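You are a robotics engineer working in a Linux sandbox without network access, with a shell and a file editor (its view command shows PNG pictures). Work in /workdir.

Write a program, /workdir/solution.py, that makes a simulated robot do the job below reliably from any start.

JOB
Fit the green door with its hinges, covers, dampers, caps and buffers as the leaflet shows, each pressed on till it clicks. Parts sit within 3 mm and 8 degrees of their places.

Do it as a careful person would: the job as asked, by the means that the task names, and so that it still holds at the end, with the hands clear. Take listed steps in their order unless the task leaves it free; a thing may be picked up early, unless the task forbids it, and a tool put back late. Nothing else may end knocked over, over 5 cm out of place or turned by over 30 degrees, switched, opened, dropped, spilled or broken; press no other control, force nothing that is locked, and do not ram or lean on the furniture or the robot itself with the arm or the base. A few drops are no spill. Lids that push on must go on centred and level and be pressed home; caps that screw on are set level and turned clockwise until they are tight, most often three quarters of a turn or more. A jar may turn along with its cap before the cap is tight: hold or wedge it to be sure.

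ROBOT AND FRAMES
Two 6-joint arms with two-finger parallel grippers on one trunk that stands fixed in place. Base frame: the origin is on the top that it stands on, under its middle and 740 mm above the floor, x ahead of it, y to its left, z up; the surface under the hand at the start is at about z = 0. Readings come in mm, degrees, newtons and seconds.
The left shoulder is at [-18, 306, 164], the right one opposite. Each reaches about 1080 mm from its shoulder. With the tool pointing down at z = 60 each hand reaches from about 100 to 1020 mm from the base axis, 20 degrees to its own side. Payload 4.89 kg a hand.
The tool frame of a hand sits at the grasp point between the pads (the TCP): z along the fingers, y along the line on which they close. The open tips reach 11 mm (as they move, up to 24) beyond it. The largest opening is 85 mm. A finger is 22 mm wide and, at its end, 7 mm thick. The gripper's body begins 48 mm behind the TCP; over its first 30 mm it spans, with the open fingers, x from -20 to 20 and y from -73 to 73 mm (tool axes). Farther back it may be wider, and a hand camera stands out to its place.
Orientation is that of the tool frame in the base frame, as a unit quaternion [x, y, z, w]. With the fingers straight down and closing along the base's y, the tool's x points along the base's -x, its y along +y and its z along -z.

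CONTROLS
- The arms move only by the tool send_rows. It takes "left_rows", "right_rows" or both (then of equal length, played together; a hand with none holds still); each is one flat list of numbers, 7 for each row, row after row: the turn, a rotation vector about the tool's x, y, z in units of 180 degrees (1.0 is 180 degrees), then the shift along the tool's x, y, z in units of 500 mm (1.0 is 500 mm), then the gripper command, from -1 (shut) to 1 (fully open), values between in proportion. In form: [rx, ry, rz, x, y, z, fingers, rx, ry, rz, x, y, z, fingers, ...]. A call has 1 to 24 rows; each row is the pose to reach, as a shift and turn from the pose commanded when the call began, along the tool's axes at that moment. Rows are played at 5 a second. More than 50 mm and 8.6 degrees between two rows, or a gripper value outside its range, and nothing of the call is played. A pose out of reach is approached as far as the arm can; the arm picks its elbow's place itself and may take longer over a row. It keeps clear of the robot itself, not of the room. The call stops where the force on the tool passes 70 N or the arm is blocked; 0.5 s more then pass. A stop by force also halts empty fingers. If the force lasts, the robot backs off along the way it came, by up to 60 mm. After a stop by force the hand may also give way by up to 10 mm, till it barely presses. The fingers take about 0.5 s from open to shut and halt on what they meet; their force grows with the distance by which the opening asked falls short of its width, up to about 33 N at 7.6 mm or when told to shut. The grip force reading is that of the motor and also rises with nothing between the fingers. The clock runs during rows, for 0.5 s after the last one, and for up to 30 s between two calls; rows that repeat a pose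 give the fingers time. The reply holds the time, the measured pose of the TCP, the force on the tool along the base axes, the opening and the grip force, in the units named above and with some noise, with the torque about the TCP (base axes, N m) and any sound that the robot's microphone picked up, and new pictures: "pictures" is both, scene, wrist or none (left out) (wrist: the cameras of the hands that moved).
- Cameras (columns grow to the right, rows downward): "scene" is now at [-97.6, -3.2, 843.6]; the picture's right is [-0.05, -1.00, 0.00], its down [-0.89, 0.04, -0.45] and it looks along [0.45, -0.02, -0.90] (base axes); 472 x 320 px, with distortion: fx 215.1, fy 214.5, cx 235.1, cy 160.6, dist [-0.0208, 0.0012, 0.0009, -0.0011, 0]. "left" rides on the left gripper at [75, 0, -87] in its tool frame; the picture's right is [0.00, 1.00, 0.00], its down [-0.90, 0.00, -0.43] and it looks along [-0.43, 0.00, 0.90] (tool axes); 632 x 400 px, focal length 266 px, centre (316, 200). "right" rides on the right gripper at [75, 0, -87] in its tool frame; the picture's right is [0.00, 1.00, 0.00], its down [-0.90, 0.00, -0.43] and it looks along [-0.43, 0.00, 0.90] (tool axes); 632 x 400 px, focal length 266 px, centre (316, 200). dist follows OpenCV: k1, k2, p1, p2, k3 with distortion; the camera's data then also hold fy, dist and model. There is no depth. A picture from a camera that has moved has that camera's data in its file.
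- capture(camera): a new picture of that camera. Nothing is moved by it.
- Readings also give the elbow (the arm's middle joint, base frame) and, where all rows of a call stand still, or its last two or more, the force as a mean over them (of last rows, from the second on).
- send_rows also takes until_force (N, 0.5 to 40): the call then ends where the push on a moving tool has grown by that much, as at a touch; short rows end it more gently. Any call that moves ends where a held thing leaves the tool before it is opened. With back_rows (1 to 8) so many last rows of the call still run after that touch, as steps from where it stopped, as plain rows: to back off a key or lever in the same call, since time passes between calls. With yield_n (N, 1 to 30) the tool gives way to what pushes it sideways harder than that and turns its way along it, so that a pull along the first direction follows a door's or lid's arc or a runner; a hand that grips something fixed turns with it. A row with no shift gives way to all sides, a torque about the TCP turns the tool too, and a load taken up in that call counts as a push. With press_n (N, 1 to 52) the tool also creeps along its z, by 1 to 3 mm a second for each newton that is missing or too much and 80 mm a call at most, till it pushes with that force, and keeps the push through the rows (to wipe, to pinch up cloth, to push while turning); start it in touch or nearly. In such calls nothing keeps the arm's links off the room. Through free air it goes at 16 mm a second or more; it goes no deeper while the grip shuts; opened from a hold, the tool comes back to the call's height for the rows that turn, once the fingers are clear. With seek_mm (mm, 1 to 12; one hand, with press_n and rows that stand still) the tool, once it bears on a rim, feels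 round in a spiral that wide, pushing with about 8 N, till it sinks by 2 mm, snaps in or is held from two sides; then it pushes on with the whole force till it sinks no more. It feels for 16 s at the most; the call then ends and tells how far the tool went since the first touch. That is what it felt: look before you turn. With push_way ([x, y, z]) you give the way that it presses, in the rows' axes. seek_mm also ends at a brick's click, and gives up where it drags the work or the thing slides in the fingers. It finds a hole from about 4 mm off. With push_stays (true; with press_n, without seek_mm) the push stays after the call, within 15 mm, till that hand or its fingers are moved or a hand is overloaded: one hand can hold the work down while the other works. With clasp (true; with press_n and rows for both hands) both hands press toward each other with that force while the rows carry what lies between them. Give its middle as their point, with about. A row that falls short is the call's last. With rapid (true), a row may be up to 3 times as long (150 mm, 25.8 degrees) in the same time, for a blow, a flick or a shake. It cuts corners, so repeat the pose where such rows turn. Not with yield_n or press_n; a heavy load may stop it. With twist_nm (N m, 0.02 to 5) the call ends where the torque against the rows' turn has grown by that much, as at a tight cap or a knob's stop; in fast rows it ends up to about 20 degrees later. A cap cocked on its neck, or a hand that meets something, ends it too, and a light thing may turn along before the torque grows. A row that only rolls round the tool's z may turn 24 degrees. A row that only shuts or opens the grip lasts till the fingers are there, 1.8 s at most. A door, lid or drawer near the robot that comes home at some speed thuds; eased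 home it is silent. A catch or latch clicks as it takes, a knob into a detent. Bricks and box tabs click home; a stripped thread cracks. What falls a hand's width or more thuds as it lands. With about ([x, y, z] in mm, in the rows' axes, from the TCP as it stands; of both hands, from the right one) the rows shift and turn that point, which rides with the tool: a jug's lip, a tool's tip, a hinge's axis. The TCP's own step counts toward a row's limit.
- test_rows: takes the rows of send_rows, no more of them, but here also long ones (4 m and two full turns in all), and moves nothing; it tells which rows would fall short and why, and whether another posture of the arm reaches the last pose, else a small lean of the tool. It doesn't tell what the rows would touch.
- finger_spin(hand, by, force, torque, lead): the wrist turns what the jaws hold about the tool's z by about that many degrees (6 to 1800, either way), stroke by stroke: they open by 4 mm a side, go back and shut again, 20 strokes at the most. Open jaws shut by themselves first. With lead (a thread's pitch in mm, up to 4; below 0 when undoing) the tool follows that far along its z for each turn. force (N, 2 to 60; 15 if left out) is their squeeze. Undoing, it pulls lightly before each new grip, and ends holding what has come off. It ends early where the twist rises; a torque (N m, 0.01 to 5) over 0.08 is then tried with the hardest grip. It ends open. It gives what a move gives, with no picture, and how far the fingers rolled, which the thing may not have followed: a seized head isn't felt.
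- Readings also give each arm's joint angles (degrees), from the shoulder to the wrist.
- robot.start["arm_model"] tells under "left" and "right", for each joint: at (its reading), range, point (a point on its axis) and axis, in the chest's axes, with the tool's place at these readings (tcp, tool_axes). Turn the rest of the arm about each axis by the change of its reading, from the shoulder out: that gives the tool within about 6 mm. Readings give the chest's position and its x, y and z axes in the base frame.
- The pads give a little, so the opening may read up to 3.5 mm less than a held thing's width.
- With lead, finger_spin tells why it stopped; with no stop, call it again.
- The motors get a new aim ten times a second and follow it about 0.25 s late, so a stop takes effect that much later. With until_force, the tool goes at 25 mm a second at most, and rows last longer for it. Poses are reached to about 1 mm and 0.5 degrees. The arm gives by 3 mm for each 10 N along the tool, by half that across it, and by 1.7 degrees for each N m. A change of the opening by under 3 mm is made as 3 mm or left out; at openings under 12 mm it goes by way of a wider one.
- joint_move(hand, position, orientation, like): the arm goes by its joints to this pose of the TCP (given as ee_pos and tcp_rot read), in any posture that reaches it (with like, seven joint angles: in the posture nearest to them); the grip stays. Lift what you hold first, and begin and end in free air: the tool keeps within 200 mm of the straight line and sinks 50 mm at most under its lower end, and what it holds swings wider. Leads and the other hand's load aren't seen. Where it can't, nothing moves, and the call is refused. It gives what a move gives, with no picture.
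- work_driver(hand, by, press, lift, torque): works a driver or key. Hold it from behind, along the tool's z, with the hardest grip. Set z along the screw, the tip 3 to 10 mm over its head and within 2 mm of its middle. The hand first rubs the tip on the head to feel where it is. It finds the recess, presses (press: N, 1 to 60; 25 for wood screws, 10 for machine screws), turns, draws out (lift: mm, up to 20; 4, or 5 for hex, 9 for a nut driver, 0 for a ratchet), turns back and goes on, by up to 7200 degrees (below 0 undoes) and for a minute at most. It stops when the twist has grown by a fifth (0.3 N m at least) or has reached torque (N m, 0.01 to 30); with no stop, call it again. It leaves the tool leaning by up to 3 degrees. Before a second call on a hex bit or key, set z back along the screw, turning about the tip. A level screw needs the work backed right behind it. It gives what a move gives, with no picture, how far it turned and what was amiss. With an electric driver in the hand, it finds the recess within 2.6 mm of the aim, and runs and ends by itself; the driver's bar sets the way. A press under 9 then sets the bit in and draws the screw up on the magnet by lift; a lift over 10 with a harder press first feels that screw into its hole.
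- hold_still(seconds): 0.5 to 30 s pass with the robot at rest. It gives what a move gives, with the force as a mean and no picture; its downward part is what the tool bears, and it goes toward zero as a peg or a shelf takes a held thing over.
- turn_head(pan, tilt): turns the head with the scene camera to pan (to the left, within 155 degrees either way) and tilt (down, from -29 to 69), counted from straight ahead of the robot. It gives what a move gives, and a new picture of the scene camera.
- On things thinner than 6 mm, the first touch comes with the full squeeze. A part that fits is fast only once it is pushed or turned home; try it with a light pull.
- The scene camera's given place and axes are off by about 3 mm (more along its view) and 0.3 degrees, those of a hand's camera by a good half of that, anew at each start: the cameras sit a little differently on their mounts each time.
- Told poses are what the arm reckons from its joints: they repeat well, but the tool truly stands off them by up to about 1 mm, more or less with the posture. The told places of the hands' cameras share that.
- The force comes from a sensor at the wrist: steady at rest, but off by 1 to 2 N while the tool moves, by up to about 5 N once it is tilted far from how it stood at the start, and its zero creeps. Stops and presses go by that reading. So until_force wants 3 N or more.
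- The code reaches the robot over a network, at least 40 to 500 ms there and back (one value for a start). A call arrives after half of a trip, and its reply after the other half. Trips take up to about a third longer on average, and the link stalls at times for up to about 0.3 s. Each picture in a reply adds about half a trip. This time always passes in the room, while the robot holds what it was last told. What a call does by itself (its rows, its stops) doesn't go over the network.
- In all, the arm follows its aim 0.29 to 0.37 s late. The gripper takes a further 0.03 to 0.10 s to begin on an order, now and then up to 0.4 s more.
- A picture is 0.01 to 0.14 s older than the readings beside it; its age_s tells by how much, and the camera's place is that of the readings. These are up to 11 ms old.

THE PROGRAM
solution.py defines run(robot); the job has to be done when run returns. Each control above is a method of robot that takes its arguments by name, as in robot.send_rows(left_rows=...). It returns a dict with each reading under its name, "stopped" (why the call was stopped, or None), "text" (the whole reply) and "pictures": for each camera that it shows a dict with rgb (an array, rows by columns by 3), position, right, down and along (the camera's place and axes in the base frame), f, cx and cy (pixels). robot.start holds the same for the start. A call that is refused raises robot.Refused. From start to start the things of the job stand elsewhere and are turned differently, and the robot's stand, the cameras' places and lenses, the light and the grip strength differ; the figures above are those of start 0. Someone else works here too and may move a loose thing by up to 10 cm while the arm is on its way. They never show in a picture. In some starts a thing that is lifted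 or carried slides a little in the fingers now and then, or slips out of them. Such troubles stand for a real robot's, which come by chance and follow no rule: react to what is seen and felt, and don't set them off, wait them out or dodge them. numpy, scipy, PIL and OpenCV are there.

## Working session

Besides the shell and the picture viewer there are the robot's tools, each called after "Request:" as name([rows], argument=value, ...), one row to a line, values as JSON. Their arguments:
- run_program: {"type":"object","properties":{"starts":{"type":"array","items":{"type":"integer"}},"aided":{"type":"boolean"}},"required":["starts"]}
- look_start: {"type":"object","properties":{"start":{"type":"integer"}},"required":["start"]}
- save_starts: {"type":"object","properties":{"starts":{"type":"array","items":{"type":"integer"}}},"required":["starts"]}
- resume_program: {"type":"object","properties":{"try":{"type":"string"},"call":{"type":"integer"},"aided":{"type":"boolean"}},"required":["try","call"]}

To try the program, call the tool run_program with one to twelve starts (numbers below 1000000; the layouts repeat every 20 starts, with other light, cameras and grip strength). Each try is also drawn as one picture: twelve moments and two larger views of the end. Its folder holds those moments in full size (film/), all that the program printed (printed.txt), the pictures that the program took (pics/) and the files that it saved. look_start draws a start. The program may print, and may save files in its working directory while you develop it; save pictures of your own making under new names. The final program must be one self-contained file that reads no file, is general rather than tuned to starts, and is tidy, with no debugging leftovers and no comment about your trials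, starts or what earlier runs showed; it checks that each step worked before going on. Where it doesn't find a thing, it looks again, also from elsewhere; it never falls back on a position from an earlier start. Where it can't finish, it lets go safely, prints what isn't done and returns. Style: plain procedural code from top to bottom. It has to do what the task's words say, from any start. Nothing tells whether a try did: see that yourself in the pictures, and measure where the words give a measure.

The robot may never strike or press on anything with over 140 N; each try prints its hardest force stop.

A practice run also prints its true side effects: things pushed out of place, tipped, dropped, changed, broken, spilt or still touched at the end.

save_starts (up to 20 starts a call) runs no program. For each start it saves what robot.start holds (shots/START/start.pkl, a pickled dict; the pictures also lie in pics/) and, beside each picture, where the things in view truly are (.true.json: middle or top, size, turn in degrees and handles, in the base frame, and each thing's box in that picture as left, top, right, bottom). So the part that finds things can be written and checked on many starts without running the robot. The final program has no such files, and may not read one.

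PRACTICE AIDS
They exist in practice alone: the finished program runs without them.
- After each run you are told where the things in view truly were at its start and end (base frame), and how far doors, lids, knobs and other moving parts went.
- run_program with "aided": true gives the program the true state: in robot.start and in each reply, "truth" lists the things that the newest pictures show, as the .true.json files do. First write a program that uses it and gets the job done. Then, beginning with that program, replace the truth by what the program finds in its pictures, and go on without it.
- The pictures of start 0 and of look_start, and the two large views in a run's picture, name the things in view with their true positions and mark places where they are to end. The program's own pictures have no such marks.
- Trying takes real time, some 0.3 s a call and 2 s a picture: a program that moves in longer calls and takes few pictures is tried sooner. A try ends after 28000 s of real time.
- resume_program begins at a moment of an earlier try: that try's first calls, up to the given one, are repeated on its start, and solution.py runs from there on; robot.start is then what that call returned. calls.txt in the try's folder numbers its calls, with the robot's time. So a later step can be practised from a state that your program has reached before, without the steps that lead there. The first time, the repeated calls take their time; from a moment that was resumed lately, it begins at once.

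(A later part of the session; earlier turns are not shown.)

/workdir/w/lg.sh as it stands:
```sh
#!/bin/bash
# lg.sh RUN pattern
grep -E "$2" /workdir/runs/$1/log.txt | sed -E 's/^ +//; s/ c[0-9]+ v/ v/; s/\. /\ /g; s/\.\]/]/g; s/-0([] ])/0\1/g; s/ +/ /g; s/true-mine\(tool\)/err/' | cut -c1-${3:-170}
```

```bash
cd /workdir && cat src/c_arm.py
```

```text
# ---------------------------------------------------------------- the arms

# The left arm; the right one is its mirror image.
SHOULDER = np.array([60.0, 420, 164])
UPPER_ARM, FOREARM, SIDE_STEP, WRIST, TOOL = 425.0, 392.0, 134.0, 100.0, 242.0
JOINT_LOW = np.array([-100.0, -75, 12, -20, 22, -171])
JOINT_HIGH = np.array([150.0, 105, 157, 265, 158, 171])
MIRROR = np.diag([1.0, -1, 1, 1])
FULL_OPEN = 85.0

# Balls round each link: their middles in the link's frame, and their radii.
LINK_BALLS = [
    [(0, 0, -150, 94), (0, 0, -108, 94), (0, 0, -25, 72), (0, 0, 0, 76), (0, -50, 0, 64), (0, -134, 0, 80)],
    [(0, -138, z, 62 if z < 100 else 52) for z in range(50, 400, 45)]
    + [(0, -s, UPPER_ARM, 58) for s in (7, 55, 105, 150)],
    [(0, -7, z, 42) for z in range(70, 380, 38)] + [(0, -s, FOREARM, 43) for s in (-15, 20, 60, 100)],
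    [(x, 0, 0, 43) for x in (-12, 25, 65, 105)],
    [(0, 0, z, 42) for z in (-262, -225, -195, -165, -140, -118)],
]
FIXED_BALLS = 4
RADII = np.array([ball[3] for link in LINK_BALLS for ball in link], float)
LINK_OF = np.array([i for i, link in enumerate(LINK_BALLS) for _ in link])


def tip_reach(opening):
    """How far the fingertips stand beyond the tool's origin."""
    return math.sqrt(57.15 ** 2 - (opening / 2 - 5.35) ** 2) - 32.7


def gripper_boxes(opening):
    half, tip = opening / 2, tip_reach(opening)

    def link(y0, z0, y1, z1, thickness, width):
        length = math.hypot(y1 - y0, z1 - z0)
        return shift(0, y0, z0) @ turn(X, math.degrees(math.atan2(y0 - y1, z1 - z0))) @ box(
            -width / 2, width / 2, -thickness / 2, thickness / 2, -5, length + 5)

    elbow = np.interp(opening, (0, 23, 50, 85), (54, 58, 61, 63)), np.interp(opening, (0, 85), (-62, -85))
    finger = np.array([
        box(-11, 11, half, half + 6.5, tip - 38, tip), box(-8, 8, half + 6.5, half + 13, tip - 38, tip - 6),
        box(-14, 14, half + 1, half + 31, tip - 52, tip - 38),
        link(half + 25, tip - 47, *elbow, 14, 26), link(half + 7.5, tip - 48, 13, -80, 12, 39)])
    body = [box(-16, 16, -42, 42, -102, -47), box(-36, 36, -36, 36, -156, -102), box(-57, -30, -18, 18, -119, -81),
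            box(61, 96, -16, 16, -114, -82), box(36, 66, -8, 8, -126, -102)]
    return np.concatenate([finger, turn(Z, 180) @ finger, body])


def hand_balls(opening, load=None):
    """Balls round the gripper and the part that it carries, in the tool's frame."""
    half, tip = opening / 2, tip_reach(opening)
    balls = [(0, 0, -75, 36), (75, 0, -100, 26), (48, 0, -114, 16), (-28, 0, -100, 34)]
    for side in (-1, 1):
        balls += [(0, side * (41 + half / 7), tip - 99, 28), (0, side * (half + 17), tip - 53, 22),
                  (0, side * (half + 5), tip - 23, 16), (0, side * (half + 1), tip - 11, 17)]
    if load is not None:
        m = MODELS[load.kind]
        cells = np.floor((m.at - m.middle) / 24 + 0.5)
        for cell in np.unique(cells, axis=0):
            points = m.at[(cells == cell).all(1)]
            middle = (points.min(0) + points.max(0)) / 2
            balls.append((*put(load.in_hand, middle), norm(points - middle, axis=1).max()))
    return np.array(balls)


def link_frames(hand, q):
    q = np.asarray(q, float)
    base = shift(*SHOULDER) @ turn(Z, -q[..., 0])
    upper = base @ turn(Y, q[..., 1])
    fore = upper @ shift(0, 0, UPPER_ARM) @ turn(Y, q[..., 2])
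    wrist = fore @ shift(0, -SIDE_STEP, FOREARM) @ turn(Y, -q[..., 3])
    tool = wrist @ shift(WRIST, 0, 0) @ turn(X, q[..., 4] - 90) @ turn(Z, q[..., 5]) @ DOWN @ shift(0, 0, TOOL)
    frames = [base, upper, fore, wrist, tool]
    return frames if hand == "left" else [MIRROR @ f for f in frames[:4]] + [MIRROR @ tool @ MIRROR]


def solve_arm(hand, T, limits=True):
    """The joint angles for a tool pose, or None."""
    if hand == "right":
        T = MIRROR @ T @ MIRROR
    wrist = T[:3, 3] - TOOL * T[:3, Z] - SHOULDER
    out = math.hypot(wrist[X], wrist[Y])
    if out < SIDE_STEP + (30 if limits else 0):
        return None
    swing = -math.degrees(math.atan2(wrist[Y], wrist[X]) + math.asin(SIDE_STEP / out))
    M = turn(Z, swing) @ T @ DOWN
    pitch = math.atan2(M[0, 2], M[2, 2])
    x = math.sqrt(out ** 2 - SIDE_STEP ** 2) - WRIST * math.cos(pitch)
    z = wrist[Z] + WRIST * math.sin(pitch)
    c = (x * x + z * z - UPPER_ARM ** 2 - FOREARM ** 2) / (2 * UPPER_ARM * FOREARM)
    if abs(c) > 1:
        return None
    elbow = math.acos(c)
    lift = math.atan2(x, z) - math.atan2(FOREARM * math.sin(elbow), UPPER_ARM + FOREARM * c)
    q = np.r_[swing, np.degrees([lift, elbow, lift + elbow - pitch, math.acos(np.clip(M[1, 2], -1, 1)),
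                                 math.atan2(M[1, 0], M[1, 1])])]
    if q[0] < JOINT_LOW[0] - 30:
        q[0] += 360
    return q if not limits or ((q > JOINT_LOW) & (q < JOINT_HIGH)).all() else None


def arm_balls(hand, q, extra):
    """Middles and radii of the balls round an arm and its hand, for one or many postures."""
    frames = link_frames(hand, q)
    local = [np.array(link, float) for link in LINK_BALLS] + [extra]
    middles = [b[:, :3] @ f[..., :3, :3].swapaxes(-1, -2) + f[..., None, :3, 3]
               for b, f in zip(local, frames + frames[-1:])]
    return np.concatenate(middles, -2), np.r_[RADII, extra[:, 3]]


def ball_gap(a, ra, b, rb):
    squares = (a * a).sum(-1)[..., None] + (b * b).sum(-1)[..., None, :] - 2 * a @ b.swapaxes(-1, -2)
    return (np.sqrt(np.maximum(squares, 0)) - ra[:, None] - rb).min((-1, -2))


def arm_gap(hand, q, extra, boxes, other=None, hand_too=True):
    """The least gap of an arm from the boxes, itself, the other arm's balls and postures that it has balked at."""
    middles, radii = arm_balls(hand, q, extra)
    link = np.r_[LINK_OF, np.full(len(extra), 5)]
    moving = (link > 0) & ((link < 5) | hand_too)
    gap = (point_gaps(middles[..., moving, :], boxes).min(-1) - radii[moving]).min(-1)
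    for near, far in ((link <= 1, link >= 3), (link == 2, link == 5)):
        gap = np.minimum(gap, W.daring + ball_gap(middles[..., near, :], radii[near], middles[..., far, :], radii[far]))
    if other is not None:
        gap = np.minimum(gap, W.daring + ball_gap(middles, radii, *other))
    for balked in W.balked[hand]:
        gap = np.minimum(gap, 2 * np.abs(q - balked).max(-1))
    return gap


def tool_pose(hand):
    T = shift(*W.reading[hand + "_ee_pos"])
    T[:3, :3] = Rotation.from_quat(W.reading[hand + "_tcp_rot"]).as_matrix()
    return T


def posture(hand):
    q = solve_arm(hand, tool_pose(hand), limits=False)
    read = np.delete(W.reading[hand + "_joint angles"], 2)
    return read if q is None or np.abs(q - read).max() > 5 else q


def opening(hand):
    return W.reading[hand + "_opening"]


def force(hand):
    return np.array(W.reading[hand + "_contact_force"], float)


def standing_balls(hand):
    middles, radii = arm_balls(hand, posture(hand), hand_balls(opening(hand), W.load[hand]))
    return middles, radii + 8 * (np.arange(len(radii)) >= len(LINK_BALLS[0]))


@functools.cache
def base_balls(hand, count=FIXED_BALLS):
    """The part of an arm that stays where it is, however the arm moves; with more balls, its shoulder at rest too."""
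    middles, radii = arm_balls(hand, RESTS[8], hand_balls(0))
    return middles[:count], radii[:count]


# ---------------------------------------------------------------- moving

def note(reading):
    W.reading = {**W.reading, "heard": None, **reading}
    W.clicks += str(reading.get("heard")).count("snap") + str(reading.get("heard")).count("click")
    return W.reading


def check_grip(hand):
    """Notice when a part is no longer between the fingers."""
    part = W.load[hand]
    if part is not None and opening(hand) < min(W.width[hand] - 4, 5):
        part.near, part.in_hand, W.load[hand] = tool_pose(hand)[:3, 3], None, None
        raise Setback(f"the {part.kind} has slipped from the fingers")


def play(hand, poses, **options):
    """Send the poses as rows. Tells why the hand was stopped, if it was."""
    poses = list(poses)
    while poses:
        back, rows, last, give = inv(tool_pose(hand)), [], None, 0.4 * norm(force(hand))
        while poses and len(rows) < 24 * 7:
            step = back @ poses[0]
            vector = rotation_vector(step)
            if rows and norm(vector) > 150:
                break
            rows += [*vector / 180, *step[:3, 3] / 500, W.grip[hand] / FULL_OPEN * 2 - 1]
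            last = poses.pop(0)
        stopped = note(W.robot.send_rows(**{hand + "_rows": [float(v) for v in rows]}, **options))["stopped"]
        check_grip(hand)
        if not stopped and "press_n" not in options and apart(tool_pose(hand), last)[0] > 10 + give:
            W.balked[hand] += [q for q in [solve_arm(hand, (poses or [last])[-1])] if q is not None]
            stopped = "it fell short"
        if stopped:
            return stopped
    return None


def line(start, goal, step=30.0):
    distance, degrees = apart(start, goal)
    count = max(1, math.ceil(distance / step), math.ceil(degrees / 7))
    vector, way = rotation_vector(inv(start) @ goal), goal[:3, 3] - start[:3, 3]
    return [shift(*way * k / count) @ start @ spin(vector * k / count) for k in range(1, count + 1)]


def slide(hand, goal, step=30.0, rest=0, **options):
    """Move the tool in a straight line."""
    return play(hand, line(tool_pose(hand), goal, step) + [goal] * rest, **options)


def settle(hand, goal, tolerance=0.3):
    """Take out what is left of the error at a pose."""
    for _ in range(3):
        distance, degrees = apart(tool_pose(hand), goal)
        if distance < tolerance and degrees < 0.4:
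            return
        slide(hand, goal, rest=1)


def set_fingers(hand, width, rows=2):
    W.grip[hand] = min(max(width, 0.0), FULL_OPEN)
    play(hand, [tool_pose(hand)] * rows)


def between(a, b, step=3.0):
    count = max(1, math.ceil(np.abs((b - a) * (1.5, 1.5, 1.3, 1, 1, 0.5)).max() / step))
    return a + np.outer(np.arange(1, count + 1) / count, b - a)


def find_path(hand, start, goal, extra, boxes, other):
    """Postures with free straight ways between them: direct, over the top, or by two random trees."""
    ends = arm_gap(hand, np.array([start, goal]), extra, boxes, other)
    end_tips = link_frames(hand, np.array([start, goal]))[-1][:, :3, 3]

    def free(a, b):
        q = between(a, b)
        from_ends = norm(link_frames(hand, q)[-1][:, None, :3, 3] - end_tips, axis=2)
        wanted = np.minimum(14, (ends - 2 + 0.12 * from_ends).min(1))
        return (arm_gap(hand, q, extra, boxes, other) > wanted).all()

    def shortened(path):
        short = [path[0]]
        while len(path) > 1:
            k = next((k for k in range(len(path) - 1, 1, -1) if free(path[0], path[k])), 1)
            short.append(path[k])
            path = path[k:]
        return short

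    for rise in (0, 30, 70, 130, 200):
        high = [solve_arm(hand, shift(0, 0, rise) @ link_frames(hand, q)[-1]) for q in (start, goal)]
        path = [start, *(q for q in high if rise and q is not None), goal]
        if all(free(a, b) for a, b in zip(path, path[1:])):
            return shortened(path)
    low = np.maximum(np.minimum(start, goal) - (50, 45, 45, 60, 45, 40), JOINT_LOW)
    high = np.minimum(np.maximum(start, goal) + (50, 20, 40, 60, 45, 40), JOINT_HIGH)
    trees = [[[start]], [[goal]]]
    for k in range(1500):
        aim = W.random.uniform(low, high)
        for tree in trees[k % 2], trees[1 - k % 2]:
            branch = min(tree, key=lambda b: norm(b[-1] - aim))
            if tree is trees[k % 2]:
                aim = branch[-1] + (aim - branch[-1]) * min(1, W.random.uniform(8, 45) / norm(aim - branch[-1]))
            if not free(branch[-1], aim):
                break
            tree.append(branch + [aim])
        else:
            return shortened(trees[0][-1] + trees[1][-1][-2::-1])
    return None


def travel(hand, goal, width=None):
    """Bring an arm to a posture through free air; the other arm makes way unless it holds the door."""
    width = W.grip[hand] if width is None else width
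    extra = hand_balls(opening(hand), W.load[hand])
    if W.load[hand] is None:
        extra = np.concatenate([extra, hand_balls(width)[4:]])
    boxes = scene_boxes()
    if arm_gap(hand, goal, extra[:1], boxes, hand_too=False) < 0:
        raise Setback(f"there is no room for the {hand} arm")
    make_way(OTHER[hand], arm_balls(hand, goal, extra), 65)
    if ball_gap(*arm_balls(hand, goal, extra), *standing_balls(OTHER[hand])) < -W.daring and W.holder is None:
        W.balked[hand].append(goal)
        raise Setback(f"the {OTHER[hand]} arm can't get out of the way")
    path = find_path(hand, posture(hand), goal, extra, boxes, standing_balls(OTHER[hand]))
    if path is None and W.holder is None:
        alone = find_path(hand, posture(hand), goal, extra, boxes, base_balls(OTHER[hand]))
        if alone is not None:
            way = np.concatenate([between(a, b, 12) for a, b in zip(alone, alone[1:])])
            middles, radii = arm_balls(hand, way, extra)
            make_way(OTHER[hand], (middles.reshape(-1, 3), np.tile(radii, len(way))))
            path = find_path(hand, posture(hand), goal, extra, boxes, standing_balls(OTHER[hand]))
    if path is None:
        raise Setback(f"the {hand} arm finds no free way")
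    W.grip[hand] = width
    follow(hand, path)


def follow(hand, path):
    poses = []
    for a, b in zip(path, path[1:]):
        for step in (8, 6, 4.5, 3.5, 2.5, 1.5, 0.8):
            piece = link_frames(hand, np.vstack([a, between(a, b, step)]))[-1]
            moves = inv(piece[:-1]) @ piece[1:]
            if norm(moves[:, :3, 3], axis=1).max() < 45 and norm(rotation_vector(moves), axis=1).max() < 8:
                break
        poses += list(piece[1:])
    stopped = play(hand, poses)
    if stopped:
        raise Setback(f"the {hand} arm did not get where it was sent: {stopped}")


RESTS = [np.array([swing, lift, elbow, lift + elbow, 90, 0.0])
         for swing in (-25, -10, 10, 35, 60, 100, 135) for lift, elbow in ((-5, 110), (-25, 120), (-40, 135), (-15, 60))]


def make_way(hand, balls, room=30):
    """Put an idle arm to rest where it is clear of these balls."""
    start, extra = posture(hand), hand_balls(opening(hand), W.load[hand])

    def clearance(q):
        middles, radii = arm_balls(hand, q, extra)
        return ball_gap(middles[..., FIXED_BALLS:, :], radii[FIXED_BALLS:], *balls)

    if hand == W.holder or clearance(start) > room - 8:
        return
    boxes, other = scene_boxes(), standing_balls(OTHER[hand])
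    rests = np.array([np.r_[rest[:5], start[5]] for rest in RESTS]).clip(JOINT_LOW, JOINT_HIGH)
    gaps = clearance(rests)
    costs = np.abs(rests - start).max(1) + 20 * np.maximum(room - gaps, 0) + 0.4 * np.maximum(150 - gaps, 0)
    usable = (arm_gap(hand, rests, extra, boxes, other) > 14) & (gaps > clearance(start) + 3)
    for rest in rests[usable][np.argsort(costs[usable])][:5]:
        path = find_path(hand, start, rest, extra, boxes, other)
        if path is not None:
            return follow(hand, path)
```

```bash
cd /workdir && cat src/g_act.py && w/lg.sh 019_start8 "==|Setback|plan_carry|DONE|shove|SHORT" 200 | head -90
```

```text
# ---------------------------------------------------------------- handling

def go(hand, pose, width=None):
    q = solve_arm(hand, pose)
    if q is None:
        raise Setback(f"the {hand} arm can't reach {np.round(pose[:3, 3])}")
    travel(hand, q, width)


def back_off(hand, way, far):
    """Draw back from something that the hand may be pressing on."""
    goal = shift(*way * far) @ tool_pose(hand)
    slide(hand, goal, 8)
    if apart(tool_pose(hand), goal)[0] > 3:
        slide(hand, goal, 8)


def ease(hand, zero):
    """Give way till the hand bears on nothing, without letting go."""
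    for _ in range(3):
        extra = force(hand) - zero
        if norm(extra) < 3:
            return
        T = tool_pose(hand)
        slide(hand, shift(*0.15 * (extra + T[:3, Z] * (T[:3, Z] @ extra))) @ T, 2, rest=1)


def come_down(hand, goal, way, slow, limit):
    """Go to a pose along a way, over the last stretch by feel; tells how far short of it the hand has stopped."""
    above_it = shift(*-way * slow) @ goal
    if slide(hand, above_it, 5, rest=1, until_force=8):
        return (goal[:3, 3] - tool_pose(hand)[:3, 3]) @ way
    settle(hand, above_it)
    slide(hand, goal, 1.5, until_force=limit)
    return (goal[:3, 3] - tool_pose(hand)[:3, 3]) @ way


def close_on(part, pose, stop):
    """From the stand-off, bring the open fingers round a part and shut them."""
    hand, goal = stop.hand, pose @ stop.grasp
    short = come_down(hand, goal, goal[:3, Z], 8, 5)
    if short > 2:
        back_off(hand, -goal[:3, Z], BACK_OFF - short)
        raise Setback(f"the fingers met something on the way to the {part.kind}")
    if bore_round(pose) is not None:
        slide(hand, shift(0, 0, -5) @ goal, 0.8, until_force=4)
    off = (inv(tool_pose(hand)) @ goal)[:3, 3]
    set_fingers(hand, 0, 3)
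    if abs(opening(hand) - stop.width + 1) > 3:
        set_fingers(hand, stop.gape)
        back_off(hand, -goal[:3, Z], BACK_OFF)
        raise Setback(f"the fingers did not shut rightly on the {part.kind}")
    W.width[hand] = stop.width
    return shift(off[X], 0, off[Z]) @ inv(stop.grasp)


def pick_up(part, stop, views):
    hand, model = stop.hand, MODELS[part.kind]
    go(hand, part.pose @ stop.grasp @ shift(0, 0, -BACK_OFF), stop.gape)
    view = take_view(hand)
    pose, score = fit(model, part.pose, [view], COARSE[2:], blinds(part), (part.pose, 2))
    hidden = len(edges_seen(model, part.pose, view, blinds(part))[0]) < 25
    if not hidden and (score < 0.25 or differs(part.kind, pose, part.pose) > 4):
        raise Setback(f"the {part.kind} is no longer as it was seen")
    part.pose, _ = refine(part, part.pose, views + [view], FINE)
    part.in_hand = close_on(part, part.pose, stop)
    part.lying, part.pose, part.clicked, W.load[hand] = part.pose, None, False, part
    start = tool_pose(hand)
    if slide(hand, shift(*stop.way * 0.3) @ start, 4, until_force=20) or slide(hand, shift(*stop.way) @ start, 12):
        let_go(hand, stop.gape)
        raise Setback(f"the {part.kind} did not come up freely")


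def let_go(hand, gape):
    """Open the fingers and draw back; the part is taken to stay where it is."""
    part, W.load[hand] = W.load[hand], None
    part.pose, part.in_hand = tool_pose(hand) @ part.in_hand, None
    set_fingers(hand, gape)
    back_off(hand, -tool_pose(hand)[:3, Z], BACK_OFF)


def hand_over(part, giver, taker, meeting):
    """Pass the part to the other hand in the air."""
    go(giver.hand, meeting @ inv(part.in_hand))
    pose = tool_pose(giver.hand) @ part.in_hand
    W.holder = giver.hand
    try:
        go(taker.hand, pose @ taker.grasp @ shift(0, 0, -BACK_OFF), min(taker.width + 14, FULL_OPEN))
    finally:
        W.holder = None
    view = take_view(taker.hand)
    check_hand(giver.hand, take_view(giver.hand), view)
    pose, view.boxes = tool_pose(giver.hand) @ part.in_hand, view.bare
    pose, _ = fit(MODELS[part.kind], pose, [view], FINE, hold=(pose, (15, 15, 15, 1e4, 1e4, 1e4)))
    part.in_hand = close_on(part, pose, SimpleNamespace(**{**vars(taker), "gape": W.grip[taker.hand]}))
    W.load[giver.hand], W.load[taker.hand] = None, part
    set_fingers(giver.hand, giver.width + 10)
    back_off(giver.hand, -tool_pose(giver.hand)[:3, Z], BACK_OFF)


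def lay_down(part, stop):
    hand, way = stop.hand, -unit(stop.way)
    go(hand, shift(*stop.way) @ stop.pose @ inv(part.in_hand))
    check_hand(hand, take_view(hand))
    short = come_down(hand, shift(*way * 3) @ stop.pose @ inv(part.in_hand), way, 12, 4)
    if short > 12:
        back_off(hand, -way, BACK_OFF - short)
        raise Setback(f"something is in the way where the {part.kind} was to be laid")
    let_go(hand, stop.gape)


def shove(plan):
    """Push a thing along the ground with the fingertips; tells by how much the hand has moved."""
    hand = plan.hand
    go(hand, shift(0, 0, BACK_OFF) @ plan.start, plan.width)
    make_way(OTHER[hand], arm_balls(hand, solve_arm(hand, plan.end), hand_balls(plan.width)), 65)
    if come_down(hand, plan.start, -UP, 15, 5) < 3:
        slide(hand, plan.end, 5, until_force=15)
    moved = (tool_pose(hand) - plan.start)[:3, 3] * (1, 1, 0)
    back_off(hand, unit((plan.start - plan.end)[:3, 3]), 5)
    back_off(hand, UP, BACK_OFF)
    return moved


def roll_buffer(part, goal):
    """Roll a buffer that lies on its side toward a point, under the shut fingertips."""
    top, across = put(part.pose, (-6.85, 0, 4)), part.pose[:3, Y]
    way = (goal - top) * (1, 1, 0)
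    yaw = math.degrees(math.atan2(across[Y], across[X]))
    poses = {(hand, a): fingertip_pose(top - way / 2, yaw + a) for hand in HANDS for a in (0, 180)}
    hand, a = min(poses, key=lambda key: reach_cost(key[0], [poses[key]], scene_boxes(part)))
    go(hand, shift(0, 0, 25) @ poses[hand, a], 0)
    come_down(hand, shift(0, 0, -3) @ poses[hand, a], -UP, 8, 3)
    slide(hand, shift(*way + across * (way @ across)) @ tool_pose(hand), 1.5, rest=2, press_n=5)
    slide(hand, shift(0, 0, 5) @ tool_pose(hand), 1)
    back_off(hand, UP, BACK_OFF)


def hold_door(worker, work_poses, kind, seat):
    """Have the other hand hold the door down, if the press would tip it."""
    if any(solve_arm(worker, pose) is None for pose in work_poses):
        raise Setback(f"the {worker} arm can't reach the seat")
    cost, pose, push = plan_hold(worker, work_poses, kind, seat)
    if cost == np.inf:
        raise Setback("the door can't be held down for that")
    if pose is None:
        return
    hand, normal = OTHER[worker], W.door[:3, Z]
    go(hand, shift(*normal * 20) @ pose, 0)
    W.holder = hand
    if not -3.5 < come_down(hand, shift(*-normal * 4) @ pose, -normal, 9, 4) - 4 < 6:
        W.door_known = False
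        raise Setback("the hand did not meet the door where it was")
    way = [float(v) for v in -normal @ pose[:3, :3]]
    play(hand, [tool_pose(hand)] * 6, press_n=push, push_way=way, push_stays=True)


def leave_door():
    if W.holder is not None:
        hand, W.holder = W.holder, None
        back_off(hand, UP, 45)


def feel_in(hand, way):
    """Feel round on a rim, with a light push, for where the part goes in."""
    pose = tool_pose(hand)
    play(hand, [pose] * 3, press_n=9, seek_mm=3, push_way=[float(v) for v in way @ pose[:3, :3]])


def press(hand, kind, zero, height):
    """Press toward the door in small steps till the part clicks, the force is ample or the door gives way."""
    way, clicks = -W.door[:3, Z], W.clicks
    for _ in range(16):
        pushing = (zero - force(hand)) @ way
        if W.clicks > clicks or pushing > (CLICK_FORCE[kind] + 14 if height() < 5 else 12) or height() < -4.5:
            return
        step = np.clip(0.25 * (CLICK_FORCE[kind] - pushing), 1, 3)
        slide(hand, shift(*way * step) @ tool_pose(hand), 1, rest=1)


def lies_on(kind, pose, seat):
    """Whether a part lies near enough to its seat to be pressed home."""
    far = 3.5 if kind in ("hinge", "buffer") else 2.3
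    return any(differs(kind, pose, W.door @ seat @ shift(0, 0, up)) < far for up in range(-1, 7))


def put_on(part, stop):
    """Set the part on its seat and, where the grip allows it, press it home. Tells whether it has clicked."""
    hand, seat, clicks = stop.hand, stop.seat, W.clicks

    def tool(up, along=0.0):
        return W.door @ seat @ shift(along, 0, up) @ inv(part.in_hand)

    def height():
        return (inv(W.door @ seat) @ tool_pose(hand) @ part.in_hand)[Z, 3]

    def look_again(views):
        check_hand(hand, views[-1])
        track_door(views, seat if len(views) > 1 else None)
        moved = differs(part.kind, W.door @ seat @ shift(0, 0, stop.lift), stop.pose)
        if differs(part.kind, part.in_hand, inv(stop.grasp)) < 1.5 and moved < 6:
            return stop
        anew = plan_leave(hand, [goal for goal in seat_goals(part.kind) if np.allclose(goal[1], seat)])
        if anew is None:
            raise Setback(f"the {part.kind} or the door has shifted")
        return anew

    go(hand, tool(stop.lift + BACK_OFF))
    stop = look_again([take_view(hand)])
    hold_door(hand, [tool(stop.lift), tool(stop.lift + BACK_OFF)], part.kind, seat)
    aside = glance(hand, tool(HOVER))
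    go(hand, tool(HOVER))
    stop = look_again([aside, take_view(hand)])
    zero, down = force(hand), -W.door[:3, Z]
    come_down(hand, tool(stop.lift if stop.lift > 1 else -2), down, 14 - stop.lift, 4)
    if max(stop.lift + 2, 2.5 if part.kind == "cover" else 5) < height() < 14:
        feel_in(hand, down)
    if height() > (10 if part.kind == "hinge" else 7):
        back_off(hand, -down, BACK_OFF - height())
        raise Setback(f"the {part.kind} did not go into its seat")
    for along in PRESS_SHIFTS[part.kind] if stop.lift < 1 else ():
        if along and W.clicks == clicks:
            slide(hand, tool(3, along / 3), 2)
            come_down(hand, tool(-2, along), down, 5, 4)
        if W.clicks == clicks:
            press(hand, part.kind, zero, height)
    ease(hand, zero)
    let_go(hand, stop.gape)
    if W.clicks == clicks:
        pose, score = fit(MODELS[part.kind], part.pose, [take_view(hand)], COARSE, blinds(part), (part.pose, 3))
        if score < 0.3 or not lies_on(part.kind, pose, seat):
            raise Setback(f"the {part.kind} is not seen to lie on its seat")
    return W.clicks > clicks


def press_home(part, seat):
    """Press a part that lies on its seat with the shut fingertips. Tells whether it has clicked."""
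    plan, clicks = plan_press(part, seat), W.clicks
    if plan is None:
        raise Setback(f"no finger can get at the {part.kind}")
    (hand, pose), up = plan, W.door[:3, Z]

    def height():
        return put(inv(W.door @ seat) @ tool_pose(hand), (0, 0, tip_reach(0)))[Z] - PRESS_SPOTS[part.kind][Z]

    go(hand, shift(*up * 22) @ pose, 0)
    if W.holder is None:
        hold_door(hand, [pose, shift(*up * 22) @ pose], part.kind, seat)
    zero, lift = force(hand), max(0, (inv(W.door @ seat) @ part.pose)[Z, 3])
    come_down(hand, shift(*-up * (lift + 2)) @ pose, -up, lift + 7, 4)
    if height() < 12:
        press(hand, part.kind, zero, height)
    back_off(hand, up, BACK_OFF)
    return W.clicks > clicks
== hinge c41 t71 setbacks 0
[94 v21] plan_carry hinge to seat c4 l w16/36 t17 at [31 0 32] room 0 e4 -> l w16/28 t0 at [31 0 32] room 0 e0 [352 205] cpu 3
[161 v27] confirm hinge DONE clicked True
== hinge c83 t161 setbacks 0
[167 v29] plan_carry hinge to seat c8 r w16/36 t3 at [31 0 33] room 0 e0 -> r w16/28 t0 at [31 0 33] room 0 e0 [353 -25] cpu 0
Setback: the hinge is not seen to lie on its seat.
== hinge c116 t233 setbacks 1
[240 v36] plan_carry hinge to seat c0 r w16/36 t0 at [31 0 31] room 0 e0 -> r w16/28 t0 at [31 0 31] room 0 e0 [353 -24] cpu 0
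[298 v42] confirm hinge DONE clicked True
== cover c156 t298 setbacks 0
[305 v44] plan_carry cover to seat c80 r w23/35 t12 at [ 0 -28 24] room 4 e55 -> r w23/35 t15 at [ 0 -28 24] room 0 e2 [345 -27] cpu 1
[305 v44] plan_carry cover ASIDE c87 r w23/35 t12 at [ 0 -25 24] room 4 e54 -> r w23/35 t15 at [ 0 -25 24] room 0 e11 [282 86] cpu 1
Setback: the cover is not seen to lie on its seat.
== cover c233 t443 setbacks 1
[448 v53] plan_carry cover to seat c4 r w69/85 t2 at [0 0 14] room 0 e2 -> r w69/81 t0 at [0 0 14] room 1 e2 [345 -27] cpu 0
[492 v58] confirm cover DONE clicked True
== cover c264 t492 setbacks 0
[499 v60] plan_carry cover to seat c9 r w69/85 t0 at [0 0 15] room 0 e0 -> r w69/81 t0 at [0 0 15] room 0 e5 [337 204] cpu 0
[556 v65] confirm cover DONE clicked True
== damper c302 t556 setbacks 0
[576 v67] plan_carry damper to seat c8 l w23/43 t15 at [-4 0 19] room 0 e4 -> l w23/35 t15 at [-4 0 19] room 0 e3 [379 205] cpu 1
[635 v72] confirm damper DONE clicked True
== damper c340 t635 setbacks 0
[641 v74] plan_carry damper to seat c93 r w21/41 t45 at [-22 -9 0] room 0 e10 -> l w23/35 t0 at [ 6 0 15] room 0 e9 [385 -25] HANDOVER cpu 4
[759 v81] confirm damper DONE clicked True
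== cap c399 t759 setbacks 0
[766 v83] plan_carry cap to seat c17 l w22/42 t0 at [0 0 20] room 0 e14 -> l w22/34 t0 at [0 0 20] room 0 e3 [411 206] cpu 1
[848 v90] confirm cap DONE clicked True
== cap c446 t848 setbacks 0
[856 v92] plan_carry cap to seat NONE cpu 0
[856 v92] plan_carry cap ASIDE NONE cpu 1
<c456> SHORT left at [ 14 -6 147 95 113 -20] gap 10 goal [ 14 -2 148 100 113 -21] other [ 45 -3 131 128 90 117]
<c459> SHORT left at [ 14 -6 147 95 113 -20] gap 10 goal [ 14 -13 143 84 113 -20] other [ 45 -3 131 128 90 117]
<c460> SHORT left at [ 14 -6 147 95 113 -20] gap 10 goal [ 14 -13 143 84 113 -20] other [ 45 -3 131 128 90 117]
[883 v92] shove left [161.9 353.1 37][135.1 -50 180] moved [1 0 0] of [130 130 0]
== cap c460 t883 setbacks 1
[889 v94] plan_carry cap to seat NONE cpu 0
[889 v94] plan_carry cap ASIDE NONE cpu 1
Setback: the fingers can't get at a cap.
== cap c464 t889 setbacks 3
[903 v96] plan_carry cap to seat NONE cpu 0
[903 v96] plan_carry cap ASIDE NONE cpu 1
[955 v96] shove right [194.6 417.6 39.1][-14.9 35 180] moved [ -40 -149 0] of [ -40 -149 0]
== cap c482 t955 setbacks 4
Setback: a cap is not where it was thought to be.
== cap c487 t967 setbacks 5
[990 v104] plan_carry cap to seat NONE cpu 0
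[990 v104] plan_carry cap ASIDE NONE cpu 1
Setback: the fingers can't get at a cap.
== cap c499 t990 setbacks 7
[1010 v106] plan_carry cap to seat NONE cpu 0
[1010 v106] plan_carry cap ASIDE NONE cpu 1
Setback: the fingers can't get at a cap.
== cap c503 t1010 setbacks 9
[1030 v108] plan_carry cap to seat NONE cpu 0
[1030 v108] plan_carry cap ASIDE NONE cpu 1
Setback: the fingers can't get at a cap.
== cap c507 t1030 setbacks 11
[1050 v110] plan_carry cap to seat NONE cpu 0
[1050 v110] plan_carry cap ASIDE NONE cpu 1
Setback: the fingers can't get at a cap.
== cap c511 t1050 setbacks 13
[1070 v112] plan_carry cap to seat NONE cpu 0
[1070 v112] plan_carry cap ASIDE NONE cpu 1
Setback: the fingers can't get at a cap.
== cap c515 t1070 setbacks 15
[1090 v114] plan_carry cap to seat NONE cpu 0
[1090 v114] plan_carry cap ASIDE NONE cpu 1
Setback: the fingers can't get at a cap.
```

```bash
cd /workdir && grep -n "" runs/019_start8/log.txt | awk -F: '{print}' | sed -n '/== hinge c83/,/== hinge c116/p' | cut -c1-230 | head -60; echo ......; grep -n "" runs/019_start8/log.txt | sed -n '/== cover c156/,/== cover c233/p' | cut -c1-230 | head -70
```

```text
18: == hinge c83 t161 setbacks 0
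19:  [167 c87 v29] inspect hinge r [448.6 -284.7  21.][176.2  3.1 -0.1] moved 1.8 m0.68
20:  [167 c87 v29] plan_carry hinge to seat c8 r w16/36 t3 at [31.  0. 33.] room 0 e0 -> r w16/28 t0 at [31.  0. 33.] room 0 e0 [353. -25.] cpu 0
21:  [180 c94 v30] come_down r short -0.1
22:  [182 c95 v30] close_on o16.0 f[-1. -0.  0.]
23:  [194 c100 v31] check_hand 0.67 o16.0 d[-0.1 1.3 -0.2][0. -0.3 -0.] true-mine(tool) [-0.8  0.8 -0.5]
24:  [194 c100 v31] track_door 0.83 d[-0.8 0.3 0.][-0.1 0. -0.]
25:  [194 c100 v31] hold_door None
26:  [198 c104 v33] check_hand 0.70 o16.0 d[-0.3 -0.2 0.1][-0. -0.1 0.] true-mine(tool) [-0.1  0.5 -0.8]
27:  [198 c104 v33] track_door 0.77 d[0.1 -0.2 0.][0. 0. -0.]
28:  [207 c109 v33] come_down r short 11.8
29:  <c110> None | time_s: 224.9 left_ee_pos: [343.4, 204.9, 104.6] left_tcp_rot: [0.0, 1.0, -0.001, 0.0] left_contact_force: [0.2, 0.6, -1.4] left_mean force: [0.2, 0.61, -1.58] left_torque: [-0.07, 0.05, 0.0] left_opening: 0.0 l
30:  [225 c110 v33] feel_in moved [ 0.7  0.  -9.1]
31:Setback: the hinge is not seen to lie on its seat.
32: == hinge c116 t233 setbacks 1
......
47: == cover c156 t298 setbacks 0
48:  [305 c160 v44] inspect cover l [223.8 476.7 11.6][4.3 0.2 -2.6] moved 1.1 m0.64
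49:  [305 c160 v44] plan_carry cover to seat c80 r w23/35 t12 at [  0. -28.  24.] room 4 e55 -> r w23/35 t15 at [  0. -28.  24.] room 0 e2 [345. -27.] cpu 1
50:  [305 c160 v44] plan_carry cover ASIDE c87 r w23/35 t12 at [  0. -25.  24.] room 4 e54 -> r w23/35 t15 at [  0. -25.  24.] room 0 e11 [282.  86.] cpu 1
51:  [328 c166 v46] inspect cover r [224.7 478.  11.6][4.1 0.2 -2.7] moved 1.7 m0.62
52:  [349 c174 v47] come_down r short -0.3
53:  [351 c175 v47] close_on o22.8 f[-1. -1.  2.]
54:  [362 c180 v48] check_hand 0.69 o22.8 d[-0.2 -0.7 -2.1][0. -0. -0.5] true-mine(tool) [ 0.5 -0.  -2.1]
55:  [362 c180 v48] track_door 0.66 d[-0.1 -0.  0.][0.1 -0. -0.]
56:  [362 c180 v48] plan_leave r w23/35 t16 at [  0. -27.  25.] room 0 e0
57:  [362 c180 v48] hold_door None
58:  [366 c184 v50] check_hand 0.77 o22.8 d[0.5 -0.2 0.1][0.  0. -0.1] true-mine(tool) [ 0.6  0.5 -1.9]
59:  [366 c184 v50] track_door 0.69 d[-0.2 -0.1 0.][-0.1 -0.  0.]
60:  [373 c187 v50] come_down r short 2.1
61:  [387 c196 v50] press 0.1->-0.9 f[-6. -8. 33.] clicks 0
62:  [396 c202 v50] come_down r short 2.1
63:  [411 c212 v50] press 0.1->-1.0 f[-4. -5. 34.] clicks 0
64:  [420 c218 v50] come_down r short 1.9
65:  [434 c227 v50] press -0.1->-1.3 f[-6. -9. 33.] clicks 0
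66:Setback: the cover is not seen to lie on its seat.
67: == cover c233 t443 setbacks 1
```

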